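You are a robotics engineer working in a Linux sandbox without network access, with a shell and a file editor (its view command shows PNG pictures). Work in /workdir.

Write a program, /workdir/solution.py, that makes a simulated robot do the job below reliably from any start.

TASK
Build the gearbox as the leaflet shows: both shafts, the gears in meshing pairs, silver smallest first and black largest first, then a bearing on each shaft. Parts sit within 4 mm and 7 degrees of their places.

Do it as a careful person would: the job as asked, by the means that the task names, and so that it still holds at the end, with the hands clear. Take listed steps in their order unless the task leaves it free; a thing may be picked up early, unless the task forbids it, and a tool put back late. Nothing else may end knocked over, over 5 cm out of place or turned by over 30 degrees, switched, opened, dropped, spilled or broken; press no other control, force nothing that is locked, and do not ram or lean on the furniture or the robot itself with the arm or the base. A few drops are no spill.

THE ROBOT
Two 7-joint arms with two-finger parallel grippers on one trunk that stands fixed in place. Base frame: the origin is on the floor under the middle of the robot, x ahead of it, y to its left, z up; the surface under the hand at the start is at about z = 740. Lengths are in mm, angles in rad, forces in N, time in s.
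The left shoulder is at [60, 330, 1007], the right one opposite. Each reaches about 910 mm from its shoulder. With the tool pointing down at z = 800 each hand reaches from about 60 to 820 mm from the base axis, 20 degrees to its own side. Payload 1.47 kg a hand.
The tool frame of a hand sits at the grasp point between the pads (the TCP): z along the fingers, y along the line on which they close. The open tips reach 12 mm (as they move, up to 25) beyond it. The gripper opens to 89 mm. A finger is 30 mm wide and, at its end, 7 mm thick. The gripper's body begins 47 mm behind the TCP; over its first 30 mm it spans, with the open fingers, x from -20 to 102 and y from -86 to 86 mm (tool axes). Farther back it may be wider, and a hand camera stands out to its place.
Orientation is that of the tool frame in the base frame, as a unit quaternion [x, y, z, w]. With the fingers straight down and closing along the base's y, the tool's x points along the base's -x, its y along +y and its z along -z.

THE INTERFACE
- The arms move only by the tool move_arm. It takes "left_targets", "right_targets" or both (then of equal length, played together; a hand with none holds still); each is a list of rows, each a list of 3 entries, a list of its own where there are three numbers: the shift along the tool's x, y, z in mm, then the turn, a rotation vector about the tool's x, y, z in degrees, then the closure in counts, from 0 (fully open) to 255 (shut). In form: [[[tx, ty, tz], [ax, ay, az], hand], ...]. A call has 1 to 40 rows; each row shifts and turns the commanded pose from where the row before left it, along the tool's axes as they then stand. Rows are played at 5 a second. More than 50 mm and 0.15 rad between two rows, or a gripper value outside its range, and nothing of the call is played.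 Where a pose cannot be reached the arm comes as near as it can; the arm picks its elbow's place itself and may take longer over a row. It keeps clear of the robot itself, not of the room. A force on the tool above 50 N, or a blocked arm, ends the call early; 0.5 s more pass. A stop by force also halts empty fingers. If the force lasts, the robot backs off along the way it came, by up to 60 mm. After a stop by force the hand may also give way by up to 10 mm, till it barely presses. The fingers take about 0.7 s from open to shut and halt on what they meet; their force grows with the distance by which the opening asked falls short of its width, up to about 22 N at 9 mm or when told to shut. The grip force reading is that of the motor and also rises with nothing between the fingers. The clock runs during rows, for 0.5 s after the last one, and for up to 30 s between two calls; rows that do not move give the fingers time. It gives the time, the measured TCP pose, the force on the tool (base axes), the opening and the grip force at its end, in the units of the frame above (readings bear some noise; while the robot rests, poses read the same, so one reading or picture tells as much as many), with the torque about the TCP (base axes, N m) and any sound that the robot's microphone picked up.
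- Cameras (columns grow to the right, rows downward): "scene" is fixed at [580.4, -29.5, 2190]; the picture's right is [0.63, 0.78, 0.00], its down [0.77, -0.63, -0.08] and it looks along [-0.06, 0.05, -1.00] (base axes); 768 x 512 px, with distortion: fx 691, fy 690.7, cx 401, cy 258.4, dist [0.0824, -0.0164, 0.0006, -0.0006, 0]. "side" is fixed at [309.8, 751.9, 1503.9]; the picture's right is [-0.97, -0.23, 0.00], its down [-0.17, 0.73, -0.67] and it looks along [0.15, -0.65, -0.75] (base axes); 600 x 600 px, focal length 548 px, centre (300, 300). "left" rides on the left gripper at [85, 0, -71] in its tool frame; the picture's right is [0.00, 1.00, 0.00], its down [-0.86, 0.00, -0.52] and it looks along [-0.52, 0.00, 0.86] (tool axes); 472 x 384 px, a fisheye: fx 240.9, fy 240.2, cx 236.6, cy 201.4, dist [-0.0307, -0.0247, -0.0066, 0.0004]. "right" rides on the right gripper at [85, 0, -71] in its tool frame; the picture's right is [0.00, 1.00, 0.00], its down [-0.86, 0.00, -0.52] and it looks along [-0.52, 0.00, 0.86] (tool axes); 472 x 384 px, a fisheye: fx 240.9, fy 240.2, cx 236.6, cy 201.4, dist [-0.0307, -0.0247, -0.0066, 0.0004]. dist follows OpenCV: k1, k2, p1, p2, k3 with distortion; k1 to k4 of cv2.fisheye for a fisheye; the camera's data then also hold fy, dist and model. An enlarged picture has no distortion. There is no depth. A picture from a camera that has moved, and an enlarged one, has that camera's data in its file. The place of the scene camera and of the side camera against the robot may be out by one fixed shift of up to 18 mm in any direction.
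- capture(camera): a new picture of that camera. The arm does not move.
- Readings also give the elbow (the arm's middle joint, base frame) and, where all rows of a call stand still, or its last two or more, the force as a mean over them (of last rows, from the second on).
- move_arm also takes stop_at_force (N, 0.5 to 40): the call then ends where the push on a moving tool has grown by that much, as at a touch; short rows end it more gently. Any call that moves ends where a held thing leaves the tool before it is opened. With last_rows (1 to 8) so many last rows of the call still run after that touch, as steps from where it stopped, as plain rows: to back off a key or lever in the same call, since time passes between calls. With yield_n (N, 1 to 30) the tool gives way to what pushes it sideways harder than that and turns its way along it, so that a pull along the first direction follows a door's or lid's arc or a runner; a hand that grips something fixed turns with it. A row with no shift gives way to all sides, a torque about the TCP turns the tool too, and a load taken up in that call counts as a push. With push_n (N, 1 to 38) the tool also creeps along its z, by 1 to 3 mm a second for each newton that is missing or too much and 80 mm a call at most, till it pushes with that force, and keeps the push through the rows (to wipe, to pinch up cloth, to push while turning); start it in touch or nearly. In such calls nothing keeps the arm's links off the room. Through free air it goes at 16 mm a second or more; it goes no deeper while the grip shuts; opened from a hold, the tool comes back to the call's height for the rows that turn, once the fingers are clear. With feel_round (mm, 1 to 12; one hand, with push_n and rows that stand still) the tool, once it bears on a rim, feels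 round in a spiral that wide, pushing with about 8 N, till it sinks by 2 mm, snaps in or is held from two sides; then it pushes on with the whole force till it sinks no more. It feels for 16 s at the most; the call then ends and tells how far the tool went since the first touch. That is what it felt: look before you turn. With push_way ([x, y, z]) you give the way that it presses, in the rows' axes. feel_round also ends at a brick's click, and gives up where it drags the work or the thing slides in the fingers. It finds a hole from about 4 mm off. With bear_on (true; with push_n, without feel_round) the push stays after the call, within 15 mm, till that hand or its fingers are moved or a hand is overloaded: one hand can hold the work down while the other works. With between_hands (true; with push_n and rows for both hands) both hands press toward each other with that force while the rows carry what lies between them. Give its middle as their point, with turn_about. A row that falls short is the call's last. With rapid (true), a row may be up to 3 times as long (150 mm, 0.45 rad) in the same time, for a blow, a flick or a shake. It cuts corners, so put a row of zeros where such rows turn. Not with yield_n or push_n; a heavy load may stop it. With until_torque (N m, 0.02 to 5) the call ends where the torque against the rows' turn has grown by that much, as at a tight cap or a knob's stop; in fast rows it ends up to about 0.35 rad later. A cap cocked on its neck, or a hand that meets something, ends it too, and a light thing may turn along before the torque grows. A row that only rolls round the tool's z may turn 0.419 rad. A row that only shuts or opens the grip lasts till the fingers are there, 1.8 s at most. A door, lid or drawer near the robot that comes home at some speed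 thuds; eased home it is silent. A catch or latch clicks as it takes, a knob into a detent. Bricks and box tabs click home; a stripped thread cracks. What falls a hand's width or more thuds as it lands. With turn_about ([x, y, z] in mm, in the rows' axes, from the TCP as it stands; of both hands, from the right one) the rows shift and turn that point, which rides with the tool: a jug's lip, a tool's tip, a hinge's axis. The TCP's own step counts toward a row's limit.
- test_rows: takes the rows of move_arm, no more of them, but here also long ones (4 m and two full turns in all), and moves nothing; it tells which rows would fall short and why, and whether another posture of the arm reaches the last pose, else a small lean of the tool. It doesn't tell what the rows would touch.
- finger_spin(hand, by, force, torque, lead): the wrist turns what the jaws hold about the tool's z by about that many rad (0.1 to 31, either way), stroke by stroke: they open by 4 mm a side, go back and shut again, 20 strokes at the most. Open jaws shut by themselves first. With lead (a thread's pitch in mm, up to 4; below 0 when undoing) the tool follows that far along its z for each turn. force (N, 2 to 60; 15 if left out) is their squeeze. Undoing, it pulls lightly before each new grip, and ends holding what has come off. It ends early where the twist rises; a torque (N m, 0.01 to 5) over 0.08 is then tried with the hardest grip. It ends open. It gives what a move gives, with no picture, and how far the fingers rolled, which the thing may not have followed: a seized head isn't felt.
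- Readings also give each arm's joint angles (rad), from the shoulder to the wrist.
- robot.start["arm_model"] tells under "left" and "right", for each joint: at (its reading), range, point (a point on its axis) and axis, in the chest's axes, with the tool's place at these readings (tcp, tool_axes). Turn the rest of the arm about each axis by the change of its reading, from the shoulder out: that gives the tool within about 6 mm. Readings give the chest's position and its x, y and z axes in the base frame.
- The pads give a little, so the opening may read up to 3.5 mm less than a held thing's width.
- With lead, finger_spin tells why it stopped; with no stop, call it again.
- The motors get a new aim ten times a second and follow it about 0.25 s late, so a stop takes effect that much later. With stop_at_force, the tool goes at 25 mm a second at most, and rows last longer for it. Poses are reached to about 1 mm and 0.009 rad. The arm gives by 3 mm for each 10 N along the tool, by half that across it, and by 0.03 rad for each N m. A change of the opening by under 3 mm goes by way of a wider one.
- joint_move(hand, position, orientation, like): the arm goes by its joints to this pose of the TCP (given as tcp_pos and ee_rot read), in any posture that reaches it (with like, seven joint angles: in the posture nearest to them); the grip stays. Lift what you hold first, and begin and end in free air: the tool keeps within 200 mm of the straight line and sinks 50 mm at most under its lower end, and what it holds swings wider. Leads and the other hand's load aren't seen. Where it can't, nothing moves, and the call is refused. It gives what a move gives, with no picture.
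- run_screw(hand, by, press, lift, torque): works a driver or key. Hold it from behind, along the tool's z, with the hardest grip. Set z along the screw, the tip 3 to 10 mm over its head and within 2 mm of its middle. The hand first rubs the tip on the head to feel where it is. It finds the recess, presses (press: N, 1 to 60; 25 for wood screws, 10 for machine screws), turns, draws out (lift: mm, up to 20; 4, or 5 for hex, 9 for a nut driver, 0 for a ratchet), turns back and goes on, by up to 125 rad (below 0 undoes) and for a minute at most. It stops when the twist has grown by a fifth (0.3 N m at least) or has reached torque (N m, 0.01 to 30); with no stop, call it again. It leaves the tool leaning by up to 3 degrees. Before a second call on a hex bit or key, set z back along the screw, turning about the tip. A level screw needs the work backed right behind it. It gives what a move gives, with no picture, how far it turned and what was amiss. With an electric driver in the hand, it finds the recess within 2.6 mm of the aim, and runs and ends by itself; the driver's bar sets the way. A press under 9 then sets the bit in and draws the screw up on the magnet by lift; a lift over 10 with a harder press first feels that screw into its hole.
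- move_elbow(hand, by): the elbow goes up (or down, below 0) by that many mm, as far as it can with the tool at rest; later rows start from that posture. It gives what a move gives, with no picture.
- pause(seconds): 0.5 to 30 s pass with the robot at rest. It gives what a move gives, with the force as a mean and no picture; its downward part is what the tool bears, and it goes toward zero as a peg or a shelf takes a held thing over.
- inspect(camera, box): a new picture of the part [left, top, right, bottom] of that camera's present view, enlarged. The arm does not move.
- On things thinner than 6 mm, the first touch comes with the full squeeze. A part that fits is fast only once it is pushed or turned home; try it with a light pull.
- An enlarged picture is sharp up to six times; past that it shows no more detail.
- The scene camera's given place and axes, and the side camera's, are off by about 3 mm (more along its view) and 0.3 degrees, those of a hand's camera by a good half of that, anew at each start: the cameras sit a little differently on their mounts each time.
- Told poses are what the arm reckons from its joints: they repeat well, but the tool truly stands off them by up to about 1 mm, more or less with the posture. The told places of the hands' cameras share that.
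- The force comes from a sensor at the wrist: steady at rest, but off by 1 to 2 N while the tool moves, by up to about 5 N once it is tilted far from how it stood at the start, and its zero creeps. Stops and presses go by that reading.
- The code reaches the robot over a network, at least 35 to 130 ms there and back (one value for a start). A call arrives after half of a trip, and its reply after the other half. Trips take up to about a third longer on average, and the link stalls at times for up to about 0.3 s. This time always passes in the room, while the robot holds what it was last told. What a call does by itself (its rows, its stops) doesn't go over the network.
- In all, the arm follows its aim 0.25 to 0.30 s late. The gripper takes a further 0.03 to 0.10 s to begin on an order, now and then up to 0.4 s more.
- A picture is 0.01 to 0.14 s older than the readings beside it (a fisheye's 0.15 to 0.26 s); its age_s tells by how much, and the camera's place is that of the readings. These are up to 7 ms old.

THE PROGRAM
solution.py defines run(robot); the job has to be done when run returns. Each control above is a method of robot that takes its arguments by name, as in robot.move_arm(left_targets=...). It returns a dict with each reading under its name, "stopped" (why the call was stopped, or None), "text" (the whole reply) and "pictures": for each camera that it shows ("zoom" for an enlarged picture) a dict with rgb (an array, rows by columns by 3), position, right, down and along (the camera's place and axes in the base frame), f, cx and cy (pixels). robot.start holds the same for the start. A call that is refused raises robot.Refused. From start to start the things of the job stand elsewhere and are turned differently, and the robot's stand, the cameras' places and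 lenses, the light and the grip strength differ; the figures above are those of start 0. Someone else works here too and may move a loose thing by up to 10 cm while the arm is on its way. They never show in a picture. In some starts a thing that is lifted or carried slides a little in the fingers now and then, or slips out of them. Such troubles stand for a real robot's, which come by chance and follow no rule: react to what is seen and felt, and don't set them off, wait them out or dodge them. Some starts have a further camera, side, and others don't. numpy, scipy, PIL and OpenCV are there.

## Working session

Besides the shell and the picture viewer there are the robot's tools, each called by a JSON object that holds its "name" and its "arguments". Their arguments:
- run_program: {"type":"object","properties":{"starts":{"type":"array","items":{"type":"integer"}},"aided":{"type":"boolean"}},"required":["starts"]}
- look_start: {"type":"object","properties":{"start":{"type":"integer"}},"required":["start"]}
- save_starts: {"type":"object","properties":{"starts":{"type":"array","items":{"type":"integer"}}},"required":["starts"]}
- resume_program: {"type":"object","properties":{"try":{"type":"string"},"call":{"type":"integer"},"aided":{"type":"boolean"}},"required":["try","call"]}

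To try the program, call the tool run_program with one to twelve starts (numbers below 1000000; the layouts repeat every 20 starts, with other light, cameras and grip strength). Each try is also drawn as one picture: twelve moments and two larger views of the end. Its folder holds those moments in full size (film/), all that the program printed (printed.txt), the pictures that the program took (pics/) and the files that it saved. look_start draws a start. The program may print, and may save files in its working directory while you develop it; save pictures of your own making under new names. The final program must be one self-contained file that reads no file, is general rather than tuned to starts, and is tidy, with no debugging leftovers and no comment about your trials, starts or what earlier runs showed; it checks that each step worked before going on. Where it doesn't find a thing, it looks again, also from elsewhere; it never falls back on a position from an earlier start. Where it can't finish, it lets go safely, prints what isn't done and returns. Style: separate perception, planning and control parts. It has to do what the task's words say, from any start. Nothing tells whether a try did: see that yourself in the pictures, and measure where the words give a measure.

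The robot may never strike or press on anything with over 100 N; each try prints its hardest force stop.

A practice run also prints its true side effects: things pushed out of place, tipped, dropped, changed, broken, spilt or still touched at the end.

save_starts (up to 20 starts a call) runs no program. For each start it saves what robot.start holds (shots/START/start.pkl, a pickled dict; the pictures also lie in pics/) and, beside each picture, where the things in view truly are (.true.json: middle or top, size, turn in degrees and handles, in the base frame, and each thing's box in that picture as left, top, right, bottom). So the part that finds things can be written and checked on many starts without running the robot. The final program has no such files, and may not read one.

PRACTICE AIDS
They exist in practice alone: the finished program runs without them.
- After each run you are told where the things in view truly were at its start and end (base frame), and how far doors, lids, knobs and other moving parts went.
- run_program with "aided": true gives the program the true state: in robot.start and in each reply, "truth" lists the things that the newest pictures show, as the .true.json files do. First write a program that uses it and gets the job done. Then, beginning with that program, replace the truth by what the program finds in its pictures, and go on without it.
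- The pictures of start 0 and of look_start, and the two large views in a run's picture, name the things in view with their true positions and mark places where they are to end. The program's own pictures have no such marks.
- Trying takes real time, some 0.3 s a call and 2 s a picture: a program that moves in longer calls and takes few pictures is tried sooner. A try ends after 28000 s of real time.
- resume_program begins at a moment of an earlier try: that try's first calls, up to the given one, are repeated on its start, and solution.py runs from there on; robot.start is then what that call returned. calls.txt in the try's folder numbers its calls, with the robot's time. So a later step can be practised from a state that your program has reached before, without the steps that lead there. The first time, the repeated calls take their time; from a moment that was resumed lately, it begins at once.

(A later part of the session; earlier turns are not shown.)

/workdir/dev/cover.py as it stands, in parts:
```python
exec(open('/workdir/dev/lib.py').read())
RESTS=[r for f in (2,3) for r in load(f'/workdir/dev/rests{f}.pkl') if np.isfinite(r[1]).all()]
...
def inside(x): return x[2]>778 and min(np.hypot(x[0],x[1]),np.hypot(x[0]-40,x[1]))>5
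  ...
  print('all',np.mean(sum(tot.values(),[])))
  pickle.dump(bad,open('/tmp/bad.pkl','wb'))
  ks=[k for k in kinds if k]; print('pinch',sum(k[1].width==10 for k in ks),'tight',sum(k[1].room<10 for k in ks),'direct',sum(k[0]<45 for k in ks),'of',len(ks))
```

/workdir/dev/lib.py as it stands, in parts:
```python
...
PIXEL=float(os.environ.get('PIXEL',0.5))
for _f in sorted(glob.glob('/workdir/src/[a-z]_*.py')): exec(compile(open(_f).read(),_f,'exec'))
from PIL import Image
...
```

```bash
cd /workdir && python3 -c "
exec(open('/workdir/dev/cover.py').read().split('if __name__')[0]); print(len(RESTS), sum(inside(x) for n,x,a in RESTS))" && (OMP_NUM_THREADS=1 timeout 560 python3 dev/cover.py 5 0 > /tmp/cov_new.txt &) ; mkdir -p /tmp/old && sed 's#/workdir/src#/workdir/dev/src_023#' dev/lib.py > /tmp/old/lib.py && sed 's#/workdir/dev/lib.py#/tmp/old/lib.py#; s#/tmp/bad.pkl#/tmp/old/bad.pkl#' dev/cover.py > /tmp/old/cover.py && OMP_NUM_THREADS=1 timeout 560 python3 /tmp/old/cover.py 5 0; sleep 100; cat /tmp/cov_new.txt
```

```text
500 343
smallest silver gear on the main seat 9 of 10  failing tilts [0]
largest black gear on the lay seat 8 of 8  failing tilts []
small silver gear on the main seat 6 of 10  failing tilts [0, 20, 26, 35]
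large black gear on the lay seat 7 of 7  failing tilts []
large silver gear on the main seat 6 of 8  failing tilts [55, 62]
small black gear on the lay seat 6 of 6  failing tilts []
largest silver gear on the main seat 9 of 10  failing tilts [80]
smallest black gear on the lay seat 2 of 7  failing tilts [64, 65, 89, 89, 89]
ball bearing on the main seat 1 of 8  failing tilts [51, 64, 69, 89, 89, 89, 89]
ball bearing on the lay seat 0 of 3  failing tilts [0, 62, 89]
all 0.7012987012987013
pinch 18 tight 15 direct 31 of 54
```

```bash
sleep 60; cat /tmp/cov_new.txt; pgrep -f cover.py; cd /workdir; head -70 dev/rests.py
```

```text
10265
10267
"""Drops of wheels about the pocket in a small penalty-contact simulation (case frame = base frame)."""
exec(open('/workdir/dev/lib.py').read())
rng=np.random.default_rng(1)
def cyl(p,c,r,z0,z1):
    d=np.hypot(p[...,0]-c[0],p[...,1]-c[1])-r; h=np.maximum(z0-p[...,2],p[...,2]-z1)
    return np.minimum(np.maximum(d,h),0)+np.hypot(np.maximum(d,0),np.maximum(h,0))
def env(p,stack):
    q=np.stack([np.abs(p[...,0]-20)-22,np.abs(p[...,1])-14],-1)
    pocket=np.linalg.norm(np.maximum(q,0),axis=-1)+np.minimum(q.max(-1),0)-35
    cham=np.hypot(p[...,0]+87.6,p[...,1])-46
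    m=np.minimum(pocket,cham)
    def ext(d,top):
        h=p[...,2]-top; return np.minimum(np.maximum(d,h),0)+np.hypot(np.maximum(d,0),np.maximum(h,0))
    s=np.minimum(ext(np.abs(m-3)-3,796),ext(m-6,776)); s=np.minimum(s,p[...,2]-745)
    for c,r,z0,z1 in stack: s=np.minimum(s,cyl(p,c,r,z0,z1))
    return s
def stack_of(n):
    st=[((0,0),6,770,864),((40,0),7,770,854)]
    for s in STEPS[2:n]: st.append(((40*s.seat,0),s.kind.radius-0.5,s.z-5,s.z+5.5))
    return st
def body(kind):
    r=kind.radius-0.4; pts=[circle(r,z,spacing=4.0)[:,:3] for z in(-4.3,0,4.3)]
    for rr in np.arange(r-3,3,-3.5):
        z=7.0 if kind.teeth and rr<kind.outline[0][0] else 5.0
        pts+=[circle(rr,s*z,spacing=4.0)[:,:3] for s in(-1,1)]
    return np.vstack(pts+[[[0,0,kind.top],[0,0,-kind.top]]])
from scipy.ndimage import map_coordinates
def drop(n,N=50):
    kind=STEPS[n].kind; st=stack_of(n); B=body(kind)
    lo=np.array([-190,-120,735.]); G=np.stack(np.meshgrid(*[np.arange(a,b,1.0) for a,b in zip(lo,(160,120,915))],indexing='ij'),-1).astype(np.float32)
    S=np.stack([env(g,st) for g in G]).astype(np.float32); del G
    NR=np.stack(np.gradient(S),-1); sh=np.array(S.shape)-1
    a=rng.uniform(0,2*np.pi,N); d=rng.uniform(7,65,N)
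    x=np.stack([40*STEPS[n].seat+d*np.cos(a),d*np.sin(a),np.full(N,886.)],-1)
    v=-heading(a)*rng.uniform(0,150,(N,1)); w=rng.normal(0,1,(N,3)); R=Rotation.from_rotvec(rng.normal(0,0.05,(N,3)))
    I=kind.radius**2/3; dt=3e-4
    for t in range(3000):
        r=np.einsum('nij,pj->npi',R.as_matrix(),B); p=x[:,None]+r-lo
        c=np.clip(np.rint(p).astype(int),0,sh); s=S[c[...,0],c[...,1],c[...,2]]
        i,j=np.nonzero(s<1.0); cc=c[i,j]; nr=NR[cc[:,0],cc[:,1],cc[:,2]]
        pen=-(s[i,j]+((p[i,j]-cc)*nr).sum(-1)); k=pen>0; i,j,nr,pen=i[k],j[k],unit(nr[k]+1e-9),pen[k]
        cnt=np.bincount(i,minlength=N)[i]; rr=r[i,j]; u=v[i]+np.cross(w[i],rr); un=(u*nr).sum(-1); ut=u-un[:,None]*nr
        fn=np.maximum(0,(2e5*pen-500*un)/cnt); sp=np.linalg.norm(ut,axis=-1)+1e-6
        f=fn[:,None]*nr-ut/sp[:,None]*np.minimum(0.6*fn,sp*700/cnt)[:,None]
        F=np.zeros((N,3)); T=np.zeros((N,3)); np.add.at(F,i,f); np.add.at(T,i,np.cross(rr,f))
        v+=dt*(F-[0,0,9810]); w+=dt*T/I; v*=1-dt*(1 if t<1500 else 8); w*=1-dt*(2 if t<1500 else 15); x+=dt*v; R=Rotation.from_rotvec(w*dt)*R
    out=[]
    for xx,ax in zip(x,R.as_matrix()):
        if ax[2,2]<0: ax=ax@np.diag([1,-1,-1.])
        out.append((n,xx,ax))
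    return out
res=[]
for n in range(int(sys.argv[1]),12,2):
    t=time.time(); o=drop(n); res+=o
    ins=[(x,ax) for _,x,ax in o if -40<x[0]<80 and abs(x[1])<52]
    print(STEPS[n],len(ins),'in pocket; tilts',sorted(int(np.degrees(np.arccos(min(1,ax[2,2])))) for x,ax in ins),'%.0fs'%(time.time()-t),flush=True)
pickle.dump(res,open(f'/workdir/dev/rests{sys.argv[1]}.pkl','wb'))
```

```bash
pgrep -af python | head; cat /tmp/cov_new.txt; cd /workdir; ls dev src; wc -l src/*; cat dev/build.sh
```

```text
10265 timeout 560 python3 dev/cover.py 5 0
dev:
base.py
build.sh
cal.pkl
close0.pkl
close1.pkl
collect.py
cover.py
cover2.py
ctx.sh
e1.py
e2.py
e3.py
e4.py
e5.py
e6.py
e7.py
ed.py
fallen.pkl
fallen.py
fallen_truth.py
hint.py
hook.py
hunt.py
hunt2.py
lib.py
mont.py
plot_bad.py
rec.sh
rests.py
rests2.pkl
rests3.pkl
scan.py
shim.py
slides.py
src_011
src_012
src_015
src_016
src_017
src_020
src_023
sum.py
t_cand.py
t_case0.py
t_case1.py
t_case2.py
t_close.py
t_close2.py
t_close3.py
t_close4.py
t_held.py
t_id.py
t_leaf.py
t_prof.py
t_show.py
t_zoom.py
tools.py
truth.json
v.py

src:
a_geometry.py
b_view.py
c_case.py
d_parts.py
e_plan.py
f_arm.py
g_job.py
   294 src/a_geometry.py
   179 src/b_view.py
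   106 src/c_case.py
   355 src/d_parts.py
   478 src/e_plan.py
   227 src/f_arm.py
   448 src/g_job.py
  2087 total
#!/bin/bash
cd /workdir
cat src/[a-z]_*.py > /tmp/clean.py
if [ "$1" = clean ]; then cp /tmp/clean.py solution.py; elif [ "$1" = drop ]; then cat /tmp/clean.py dev/shim.py dev/hook.py > solution.py; else cat /tmp/clean.py dev/shim.py > solution.py; fi
python3 -c "import ast;ast.parse(open('/workdir/solution.py').read())" && wc -l solution.py
```

```bash
cd /workdir; cat src/a_geometry.py src/b_view.py
```

```text
"""Builds the gearbox: two shafts, four meshing pairs of gears and two bearings.

Lengths are in mm, angles in rad, and places in the robot's base frame.
The file has four parts: the things, perception, planning and control.
"""
from contextlib import suppress
from dataclasses import dataclass, field, replace
from functools import cached_property

import cv2
import numpy as np
from scipy.ndimage import maximum_filter
from scipy.spatial.transform import Rotation

# =============================================================================
# The things
# =============================================================================

UP = np.array([0.0, 0.0, 1.0])
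TABLE_Z = 740.0
BOARD_Z = 749.0
HOLDER_Z = 771.0
SEAT_Z = 776.0
RIM_Z = 796.0
STACK_BASE = 779.0
STACK_TOP = 864.0
SEAT_SPACING = 40.0
SHAFT_FOOT = 20.0
SHAFT_CHAMFER = 3.0
COLLAR_THICKNESS = 3.0
COLLAR_RADIUS = 10.0
FACE_WIDTH = 10.0
LEAFLET_HALF_WIDTH = 210.0
LEAFLET_TOP = (151.0, 262.0)


def unit(vector):
    return vector / np.linalg.norm(vector, axis=-1, keepdims=True)


def wrap(angle):
    return (angle + np.pi) % (2 * np.pi) - np.pi


def turn(rotation_vector):
    return cv2.Rodrigues(np.asarray(rotation_vector, float))[0]


def yawed(angle):
    return turn([0.0, 0.0, angle])


def heading(angle):
    angle = np.asarray(angle, float)
    return np.stack([np.cos(angle), np.sin(angle), np.zeros_like(angle)], -1)


def bearing_of(vector):
    return float(np.arctan2(vector[1], vector[0]))


def at_height(point, z):
    return np.array([point[0], point[1], z], float)


def flat_distance(a, b):
    return float(np.hypot(a[0] - b[0], a[1] - b[1]))


@dataclass
class Pose:
    """A place and the three axes of a thing, as the columns of a matrix."""
    place: np.ndarray
    axes: np.ndarray = field(default_factory=lambda: np.eye(3))

    def apply(self, points):
        return np.asarray(points, float) @ self.axes.T + self.place

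    def local(self, points):
        return (np.asarray(points, float) - self.place) @ self.axes

    def __mul__(self, other):
        return Pose(self.apply(other.place), self.axes @ other.axes)

    def inverse(self):
        return Pose(-self.place @ self.axes, self.axes.T)

    def moved(self, shift, rotation=(0.0, 0.0, 0.0)):
        return Pose(self.place + shift, turn(rotation) @ self.axes)

    def swung(self, pivot, rotation):
        return Pose(pivot + turn(rotation) @ (self.place - pivot), turn(rotation) @ self.axes)

    @property
    def axis(self):
        return self.axes[:, 2]

    @property
    def tilt(self):
        return float(np.arccos(min(1.0, abs(self.axes[2, 2]))))

    @property
    def yaw(self):
        return bearing_of(self.axes[:, 0])


def rotation_vector(axes):
    return Rotation.from_matrix(axes).as_rotvec()


def mismatch(one, other):
    """How far two poses are apart, a turn counting as the shift that it gives 80 mm away."""
    return max(np.linalg.norm(one.place - other.place), 80.0 * np.linalg.norm(rotation_vector(one.axes.T @ other.axes)))


def rotation_between(start, end):
    """The shortest rotation, as a vector, that takes one direction to another."""
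    across = np.cross(start, end)
    return across * np.arctan2(np.linalg.norm(across), start @ end) / (np.linalg.norm(across) + 1e-12)


def grid(xs, ys, z, spacing):
    """Points that fill a level rectangle and its mirror image in y."""
    axes = [np.linspace(low, high, int(np.ceil((high - low) / spacing)) + 1) for low, high in (xs, ys)]
    points = np.array([(x, y, z) for x in axes[0] for y in axes[1]])
    return np.vstack([points, points[points[:, 1] != 0.0] * [1.0, -1.0, 1.0]])


def circle(radius, z, centre=(0.0, 0.0), start=0.0, end=2 * np.pi, spacing=1.2):
    """Edge samples along a circle: rows of a point and the edge's direction there."""
    count = max(8, int(radius * (end - start) / spacing))
    angles = start + (end - start) * (np.arange(count) + 0.5) / count
    return np.hstack([heading(angles) * radius + [centre[0], centre[1], z], heading(angles + np.pi / 2)])


def line(start, end, spacing=2.0):
    start, end = np.array(start, float), np.array(end, float)
    count = max(2, int(np.linalg.norm(end - start) / spacing))
    points = start + np.outer((np.arange(count) + 0.5) / count, end - start)
    return np.hstack([points, np.tile(unit(end - start), (count, 1))])


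@dataclass(frozen=True)
class Part:
    """A round part with its axis along z, gripped at radius. Its outline lists radius and z from bottom to top.

    Each sort tells how far it may slide between the pads (most_slide), by how much the tool may lean from its
    axis while it is fitted (most_pitch), and how many views must agree on a fallen one (witnesses) and how well (proof).
    """
    name: str
    black: bool
    radius: float
    outline: tuple

    @property
    def top(self):
        return self.outline[-1][1]

    @property
    def ends(self):
        return np.outer([self.outline[0][1], self.top], UP)

    @property
    def middle(self):
        return self.ends.mean(0)

    @property
    def width(self):
        return 2 * max(radius for radius, _ in self.outline)

    @property
    def extent(self):
        return max(self.radius, self.top - self.middle[2])

    def depth(self, axis):
        """How far below its origin it reaches when its axis points this way."""
        return max(radius * np.hypot(axis[0], axis[1]) - z * axis[2] for radius, z in self.outline)

    def lowest_z(self, pose):
        return pose.place[2] - self.depth(pose.axis)


@dataclass(frozen=True)
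class Wheel(Part):
    """A gear or a bearing, about its middle; x runs through a tooth. The circles are the edges of its face."""
    circles: tuple
    teeth: int = 0
    most_slide = 9.0
    most_pitch = 0.6
    witnesses = 2
    proof = 0.36

    def edges(self, pose, eye, spacing=1.2):
        side = np.sign(pose.local(eye)[2])
        return np.vstack([circle(radius, side * z, spacing=spacing) for radius, z in self.circles])

    def shows_to(self, pose, eye):
        return abs(unit(eye - pose.place) @ pose.axis) > 0.27

    def face_toward(self, pose, way):
        return pose if pose.axis @ way >= 0.0 else Pose(pose.place, pose.axes * [1.0, -1.0, -1.0])

    def slants(self):
        """Angles between its axis and a line of sight, each with how far its edges move as it is rolled by 1 rad."""
        slants = np.arccos(np.arange(1.0, 0.29, -1.6 / self.radius))
        return zip(slants, self.radius * (1.0 - np.cos(slants)) + 3.0 * np.sin(slants))

    def resting_axis(self, axis):
        return UP


@dataclass(frozen=True)
class Shaft(Part):
    """A shaft, about the underside of its collar; z points to its top."""
    most_slide = 48.0
    most_pitch = 1.2
    witnesses = 3
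    proof = 0.41

    def radius_at(self, z):
        radii, heights = np.transpose(self.outline)
        return np.interp(z, heights + 1e-6 * np.arange(len(heights)), radii, left=0.0, right=0.0)

    def edges(self, pose, eye, spacing=1.2):
        """The edges that show from the point eye. Where the shaft stands low, its foot is in a socket."""
        eye, socketed = pose.local(eye), pose.tilt < 0.3 and pose.place[2] < SEAT_Z + SHAFT_FOOT / 2
        near, distance = bearing_of(eye), np.hypot(eye[0], eye[1])
        outline = [corner for corner in self.outline if corner[1] >= 0.0 or not socketed]
        edges = [circle(radius, z, spacing=spacing) for radius, z in outline if z != self.top - SHAFT_CHAMFER]
        for (radius, low), (upper_radius, high) in zip(outline, outline[1:]):
            if radius == upper_radius and high - low > 10.0:
                aside = np.arccos(min(1.0, radius / distance))
                for outward in radius * heading([near - aside, near + aside]):
                    edges.append(line(outward + low * UP, outward + high * UP, 3.0 * spacing))
        edges = np.vstack(edges)
        rays = edges[:, None, :3] + unit(eye - edges[:, None, :3]) * np.arange(1.0, 80.0, 1.5)[:, None]
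        return edges[np.all(np.hypot(rays[..., 0], rays[..., 1]) > self.radius_at(rays[..., 2]) - 0.1, axis=1)]

    def shows_to(self, pose, eye):
        return True

    def face_toward(self, pose, way):
        return pose

    def slants(self):
        slants = np.radians([10, 17, 24, 31, 38, 46, 54, 63, 75, 90, 105, 117, 126, 134])
        return zip(slants, 0.7 * self.extent * np.sin(slants))

    def resting_axis(self, axis):
        """The nearer one of the ways in which it rests: upright in a socket, or lying on its collar and its top."""
        return UP if axis[2] > 0.7 else unit(unit(axis * [1.0, 1.0, 0.0]) - 0.047 * UP)


def gear(name, black, teeth, bore, hub):
    """A gear of module 2, whose pitch radius in mm equals its number of teeth."""
    root, crest = teeth - 2.5, teeth + 0.8
    circles = [(bore, 6.0), (bore + 1.0, 7.0), (hub, 7.0)]
    circles += [(root - 0.1, 5.0)] * (root > hub + 1.0) + [(root - 2.5, 5.0)] * (root > hub + 5.0)
    return Wheel(name, black, teeth + 2.0, ((hub, -7.0), (crest, -5.0), (crest, 5.0), (hub, 7.0)), tuple(circles), teeth)


SIZES = ("smallest", "small", "large", "largest")
SILVER_GEARS = [gear(f"{size} silver gear", False, teeth, 6.2, 10.15) for size, teeth in zip(SIZES, (13, 16, 19, 22))]
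BLACK_GEARS = [gear(f"{size} black gear", True, teeth, 7.67, 11.7) for size, teeth in zip(SIZES, (18, 21, 24, 27))]
BEARING = Wheel("ball bearing", False, 16.0, ((15.7, -5.0), (15.7, 5.0)),
                ((6.2, 4.2), (6.93, 5.0), (8.58, 5.0), (13.3, 5.0), (15.62, 5.0)))
FOOT = ((4.8, -SHAFT_FOOT), (6.0, 1.5 - SHAFT_FOOT), (6.0, 0.0), (COLLAR_RADIUS, 0.0), (COLLAR_RADIUS, COLLAR_THICKNESS))
SHAFTS = [Shaft("main shaft", False, 6.0, (*FOOT, (6.0, 3.0), (6.0, 85.0), (4.2, 88.0))),
          Shaft("lay shaft", True, 6.0, (*FOOT, (7.5, 3.0), (7.5, 57.5), (6.0, 59.0), (6.0, 75.0), (4.2, 78.0)))]


@dataclass(frozen=True)
class Step:
    """A part and its place: on the main seat (0) or the lay seat (1), at height z."""
    kind: object
    seat: int
    z: float

    def __str__(self):
        return f"{self.kind.name} on the {('main', 'lay')[self.seat]} seat"

    def place_in(self, case):
        return case.apply([self.seat * SEAT_SPACING, 0.0, self.z - SEAT_Z])


def leaflet_steps():
    steps, base = [Step(shaft, seat, SEAT_Z) for seat, shaft in enumerate(SHAFTS)], STACK_BASE
    for pair in [*zip(SILVER_GEARS, reversed(BLACK_GEARS)), (BEARING, BEARING)]:
        steps += [Step(wheel, seat, base + wheel.top) for seat, wheel in enumerate(pair)]
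        base += 2 * pair[0].top
    return steps


STEPS = leaflet_steps()


# =============================================================================
# Perception
# =============================================================================

class View:
    """A picture with its camera. `mount` corrects the camera's told pose."""

    def __init__(self, picture, mount=None):
        self.picture = picture
        told = Pose(np.array(picture["position"], float),
                    np.column_stack([picture["right"], picture["down"], picture["along"]]))
        self.camera = told * mount if mount else told
        self.rgb = np.ascontiguousarray(picture["rgb"], np.uint8)
        self.size = np.array(self.rgb.shape[1::-1])
        self.focal = np.array([picture["f"], picture.get("fy", picture["f"])])
        self.centre = np.array([picture["cx"], picture["cy"]]) - 0.5
        self.fields = {}

    @cached_property
    def tones(self):
        return np.log(self.rgb + np.float32(25.0))

    @cached_property
    def light(self):
        return cv2.GaussianBlur((self.rgb / np.float32(255.0)) ** 2.2, (0, 0), 0.7)

    def project(self, points, camera=None):
        x, y, z = np.moveaxis((camera or self.camera).local(points), -1, 0)
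        model, k = self.picture.get("model"), self.picture.get("dist")
        if model == "fisheye":
            radius = np.hypot(x, y) + 1e-9
            angle = np.minimum(np.arctan2(radius, z), 1.4)
            scale = angle * np.polyval([k[3], k[2], k[1], k[0], 1.0], angle ** 2) / radius
            x, y = x * scale, y * scale
        else:
            x, y = x / np.maximum(z, 1e-3), y / np.maximum(z, 1e-3)
            if k is not None:
                square = np.minimum(x * x + y * y, 1.5)
                scale = np.polyval([k[4], k[1], k[0], 1.0], square)
                x, y = (x * scale + 2 * k[2] * x * y + k[3] * (square + 2 * x * x),
                        y * scale + 2 * k[3] * x * y + k[2] * (square + 2 * y * y))
        return np.stack([x, y], -1) * self.focal + self.centre

    def inside(self, pixels, margin=2.0):
        return np.all((pixels >= margin) & (pixels <= self.size - 1 - margin), axis=-1)

    def scale_at(self, point):
        """Pixels to the mm, across the line of sight."""
        across = unit(np.cross(point - self.camera.place, self.camera.axes[:, 1]))
        return float(np.linalg.norm(self.project(point + across) - self.project(point)))

    def slide(self, point, z):
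        """The point at height z that is seen in the same direction."""
        ray = point - self.camera.place
        return self.camera.place + ray * (z - self.camera.place[2]) / ray[2]

    def edge_field(self, blur):
        blur = max(0.75, round(blur * 4) / 4)
        if blur not in self.fields:
            self.fields[blur] = edge_field(self.tones, blur)
        return self.fields[blur]


def gradients(tones, blur):
    smooth = cv2.GaussianBlur(tones, (0, 0), blur)
    return [cv2.Sobel(smooth, cv2.CV_32F, dx, 1 - dx, scale=blur / 8) for dx in (1, 0)]


def edge_field(tones, blur):
    """Twice the direction of the gradient, as a complex number: of length 1 on a clear edge, else near 0."""
    right, down = gradients(tones, blur)
    energy = (right ** 2 + down ** 2).sum(-1)
    return ((right + 1j * down) ** 2).sum(-1) / (energy + 4.0 * np.median(energy[::4, ::4]) + 3e-4)


def sample(image, pixels):
    """The image's values at an array of pixel positions of any shape."""
    flat = pixels.reshape(-1, 2).astype(np.float32)
    padded = np.resize(flat, (-(-len(flat) // 1024), 1024, 2))
    values = cv2.remap(image, padded, None, cv2.INTER_LINEAR, borderMode=cv2.BORDER_REPLICATE)
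    return values.reshape((-1,) + image.shape[2:])[:len(flat)].reshape(pixels.shape[:-1] + image.shape[2:])


def project_edges(view, edges, pose):
    """The pixels of edge samples, and the normals of the edges in the picture."""
    pixels = view.project(pose.apply(edges[:, :3]))
    along = unit(view.project(pose.apply(edges[:, :3] + 0.05 * edges[:, 3:])) - pixels + 1e-9)
    return pixels, along[:, ::-1] * [-1.0, 1.0]


def match_edges(view, edges, poses, blur, span=0.0):
    """Slides the edge samples, at each pose, up to span mm about in the picture.

    Returns for each pose how well they then lie on the picture's edges (1 at best), and the shifted pose.
    """
    scale = view.scale_at(poses[0].place)
    field = np.pad(view.edge_field(blur * scale), 1)
    stride = max(1, int(1.3 * blur * scale))
    steps = stride * np.arange(-round(span * scale / stride), round(span * scale / stride) + 1)
    shifts = np.stack(np.meshgrid(steps, steps), -1).reshape(-1, 2)
    results = []
    for pose in poses:
        pixels, normals = project_edges(view, edges, pose)
        cells = np.clip(np.rint(pixels).astype(int) + 1 + shifts[:, None], 0, view.size + 1)
        scores = (field[cells[..., 1], cells[..., 0]] @ (normals @ [1, -1j]) ** 2).real / len(edges)
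        results.append((float(scores.max()), shifts[scores.argmax()], pose))
    across = np.linalg.pinv((view.project(poses[0].place + np.eye(3)) - view.project(poses[0].place)).T)
    return [(score, Pose(pose.place + across @ shift, pose.axes)) for score, shift, pose in results]


def best_of(results):
    return max(results, key=lambda result: result[0])


def nearest_edges(view, pixels, normals, reach):
    """For each pixel, how far along its normal the best edge lies, and a weight for it."""
    steps = np.arange(-reach - 1.0, reach + 1.01, 0.5)
    profile = sample(view.light, pixels[:, None] + steps[:, None] * normals[:, None])
    level = profile.mean((1, 2)) + 0.01
    slope = np.linalg.norm(profile[:, 2:] - profile[:, :-2], axis=-1) / level[:, None]
    left, middle, right = slope[:, :-2], slope[:, 1:-1], slope[:, 2:]
    steps = steps[2:-2]
    peaks = np.where((middle >= left) & (middle > right), middle / (middle + 0.5), 0.0)
    rows = np.arange(len(pixels))
    best = np.argmax(peaks * np.exp(-0.7 * (steps / reach) ** 2), axis=1)
    left, middle, right = left[rows, best], middle[rows, best], right[rows, best]
    between = np.clip(0.5 * (left - right) / np.minimum(left - 2 * middle + right, -1e-6), -0.5, 0.5)
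    weights = np.clip(peaks[rows, best] * 4.0 - 0.3, 0.0, 1.0) * view.inside(pixels, reach + 2)
    return steps[best] + 0.5 * between, weights


def fit_edges(sights, state, spread, reaches):
    """Finds the parameters that lay the edge samples on the pictures' edges.

    sights: pairs of a view and its edge samples. state(parameters, view) gives the thing's pose and
    the camera's. spread: how far each parameter may plausibly be from zero. reaches: how far, in
    pixels, the edges are sought in each round. Returns the parameters and the share of samples that fit.
    """
    spread = np.asarray(spread, float)
    values = np.zeros(len(spread))

    def pixels_at(parameters):
        parts = []
        for view, edges in sights:
            pose, camera = state(parameters, view)
            parts.append(view.project(pose.apply(edges[:, :3]), camera))
        return np.vstack(parts)

    share = 0.0
    for reach in reaches:
        pixels, normals, offsets, weights = pixels_at(values), [], [], []
        for (view, edges), own in zip(sights, np.split(pixels, np.cumsum([len(e) for _, e in sights]))):
            normals.append(project_edges(view, edges, state(values, view)[0])[1])
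            offset, weight = nearest_edges(view, own, normals[-1], reach)
            offsets.append(offset)
            weights.append(weight)
        normals, offsets, weights = np.vstack(normals), np.hstack(offsets), np.hstack(weights)
        jacobian = np.column_stack([np.sum((pixels_at(values + step) - pixels) * normals, 1) / 1e-3
                                    for step in np.diag(spread * 1e-3)])
        step, trust = np.zeros(len(spread)), weights
        for _ in range(5):
            step = np.linalg.solve((jacobian.T * trust) @ jacobian + 3.0 * np.eye(len(spread)),
                                   (jacobian.T * trust) @ offsets - 3.0 * values / spread)
            misses = offsets - jacobian @ step
            trust = weights / (1.0 + (misses / (0.25 * reach)) ** 2) ** 2
        values = values + step * spread
        share = float(np.mean(weights * (np.abs(misses) < 0.8)))
    return values, share


def refine(sights, pose, spread, reaches=(4, 3, 2, 2, 1.5), frame=np.eye(3)):
    """Fits a pose; spread gives the freedom of its shift along, and its turn about, the frame's axes."""
    def state(values, view):
        return pose.moved(frame @ values[:3], frame @ values[3:]), None

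    values, share = fit_edges(sights, state, np.maximum(spread, 1e-6), reaches)
    return state(values, None)[0], share
```

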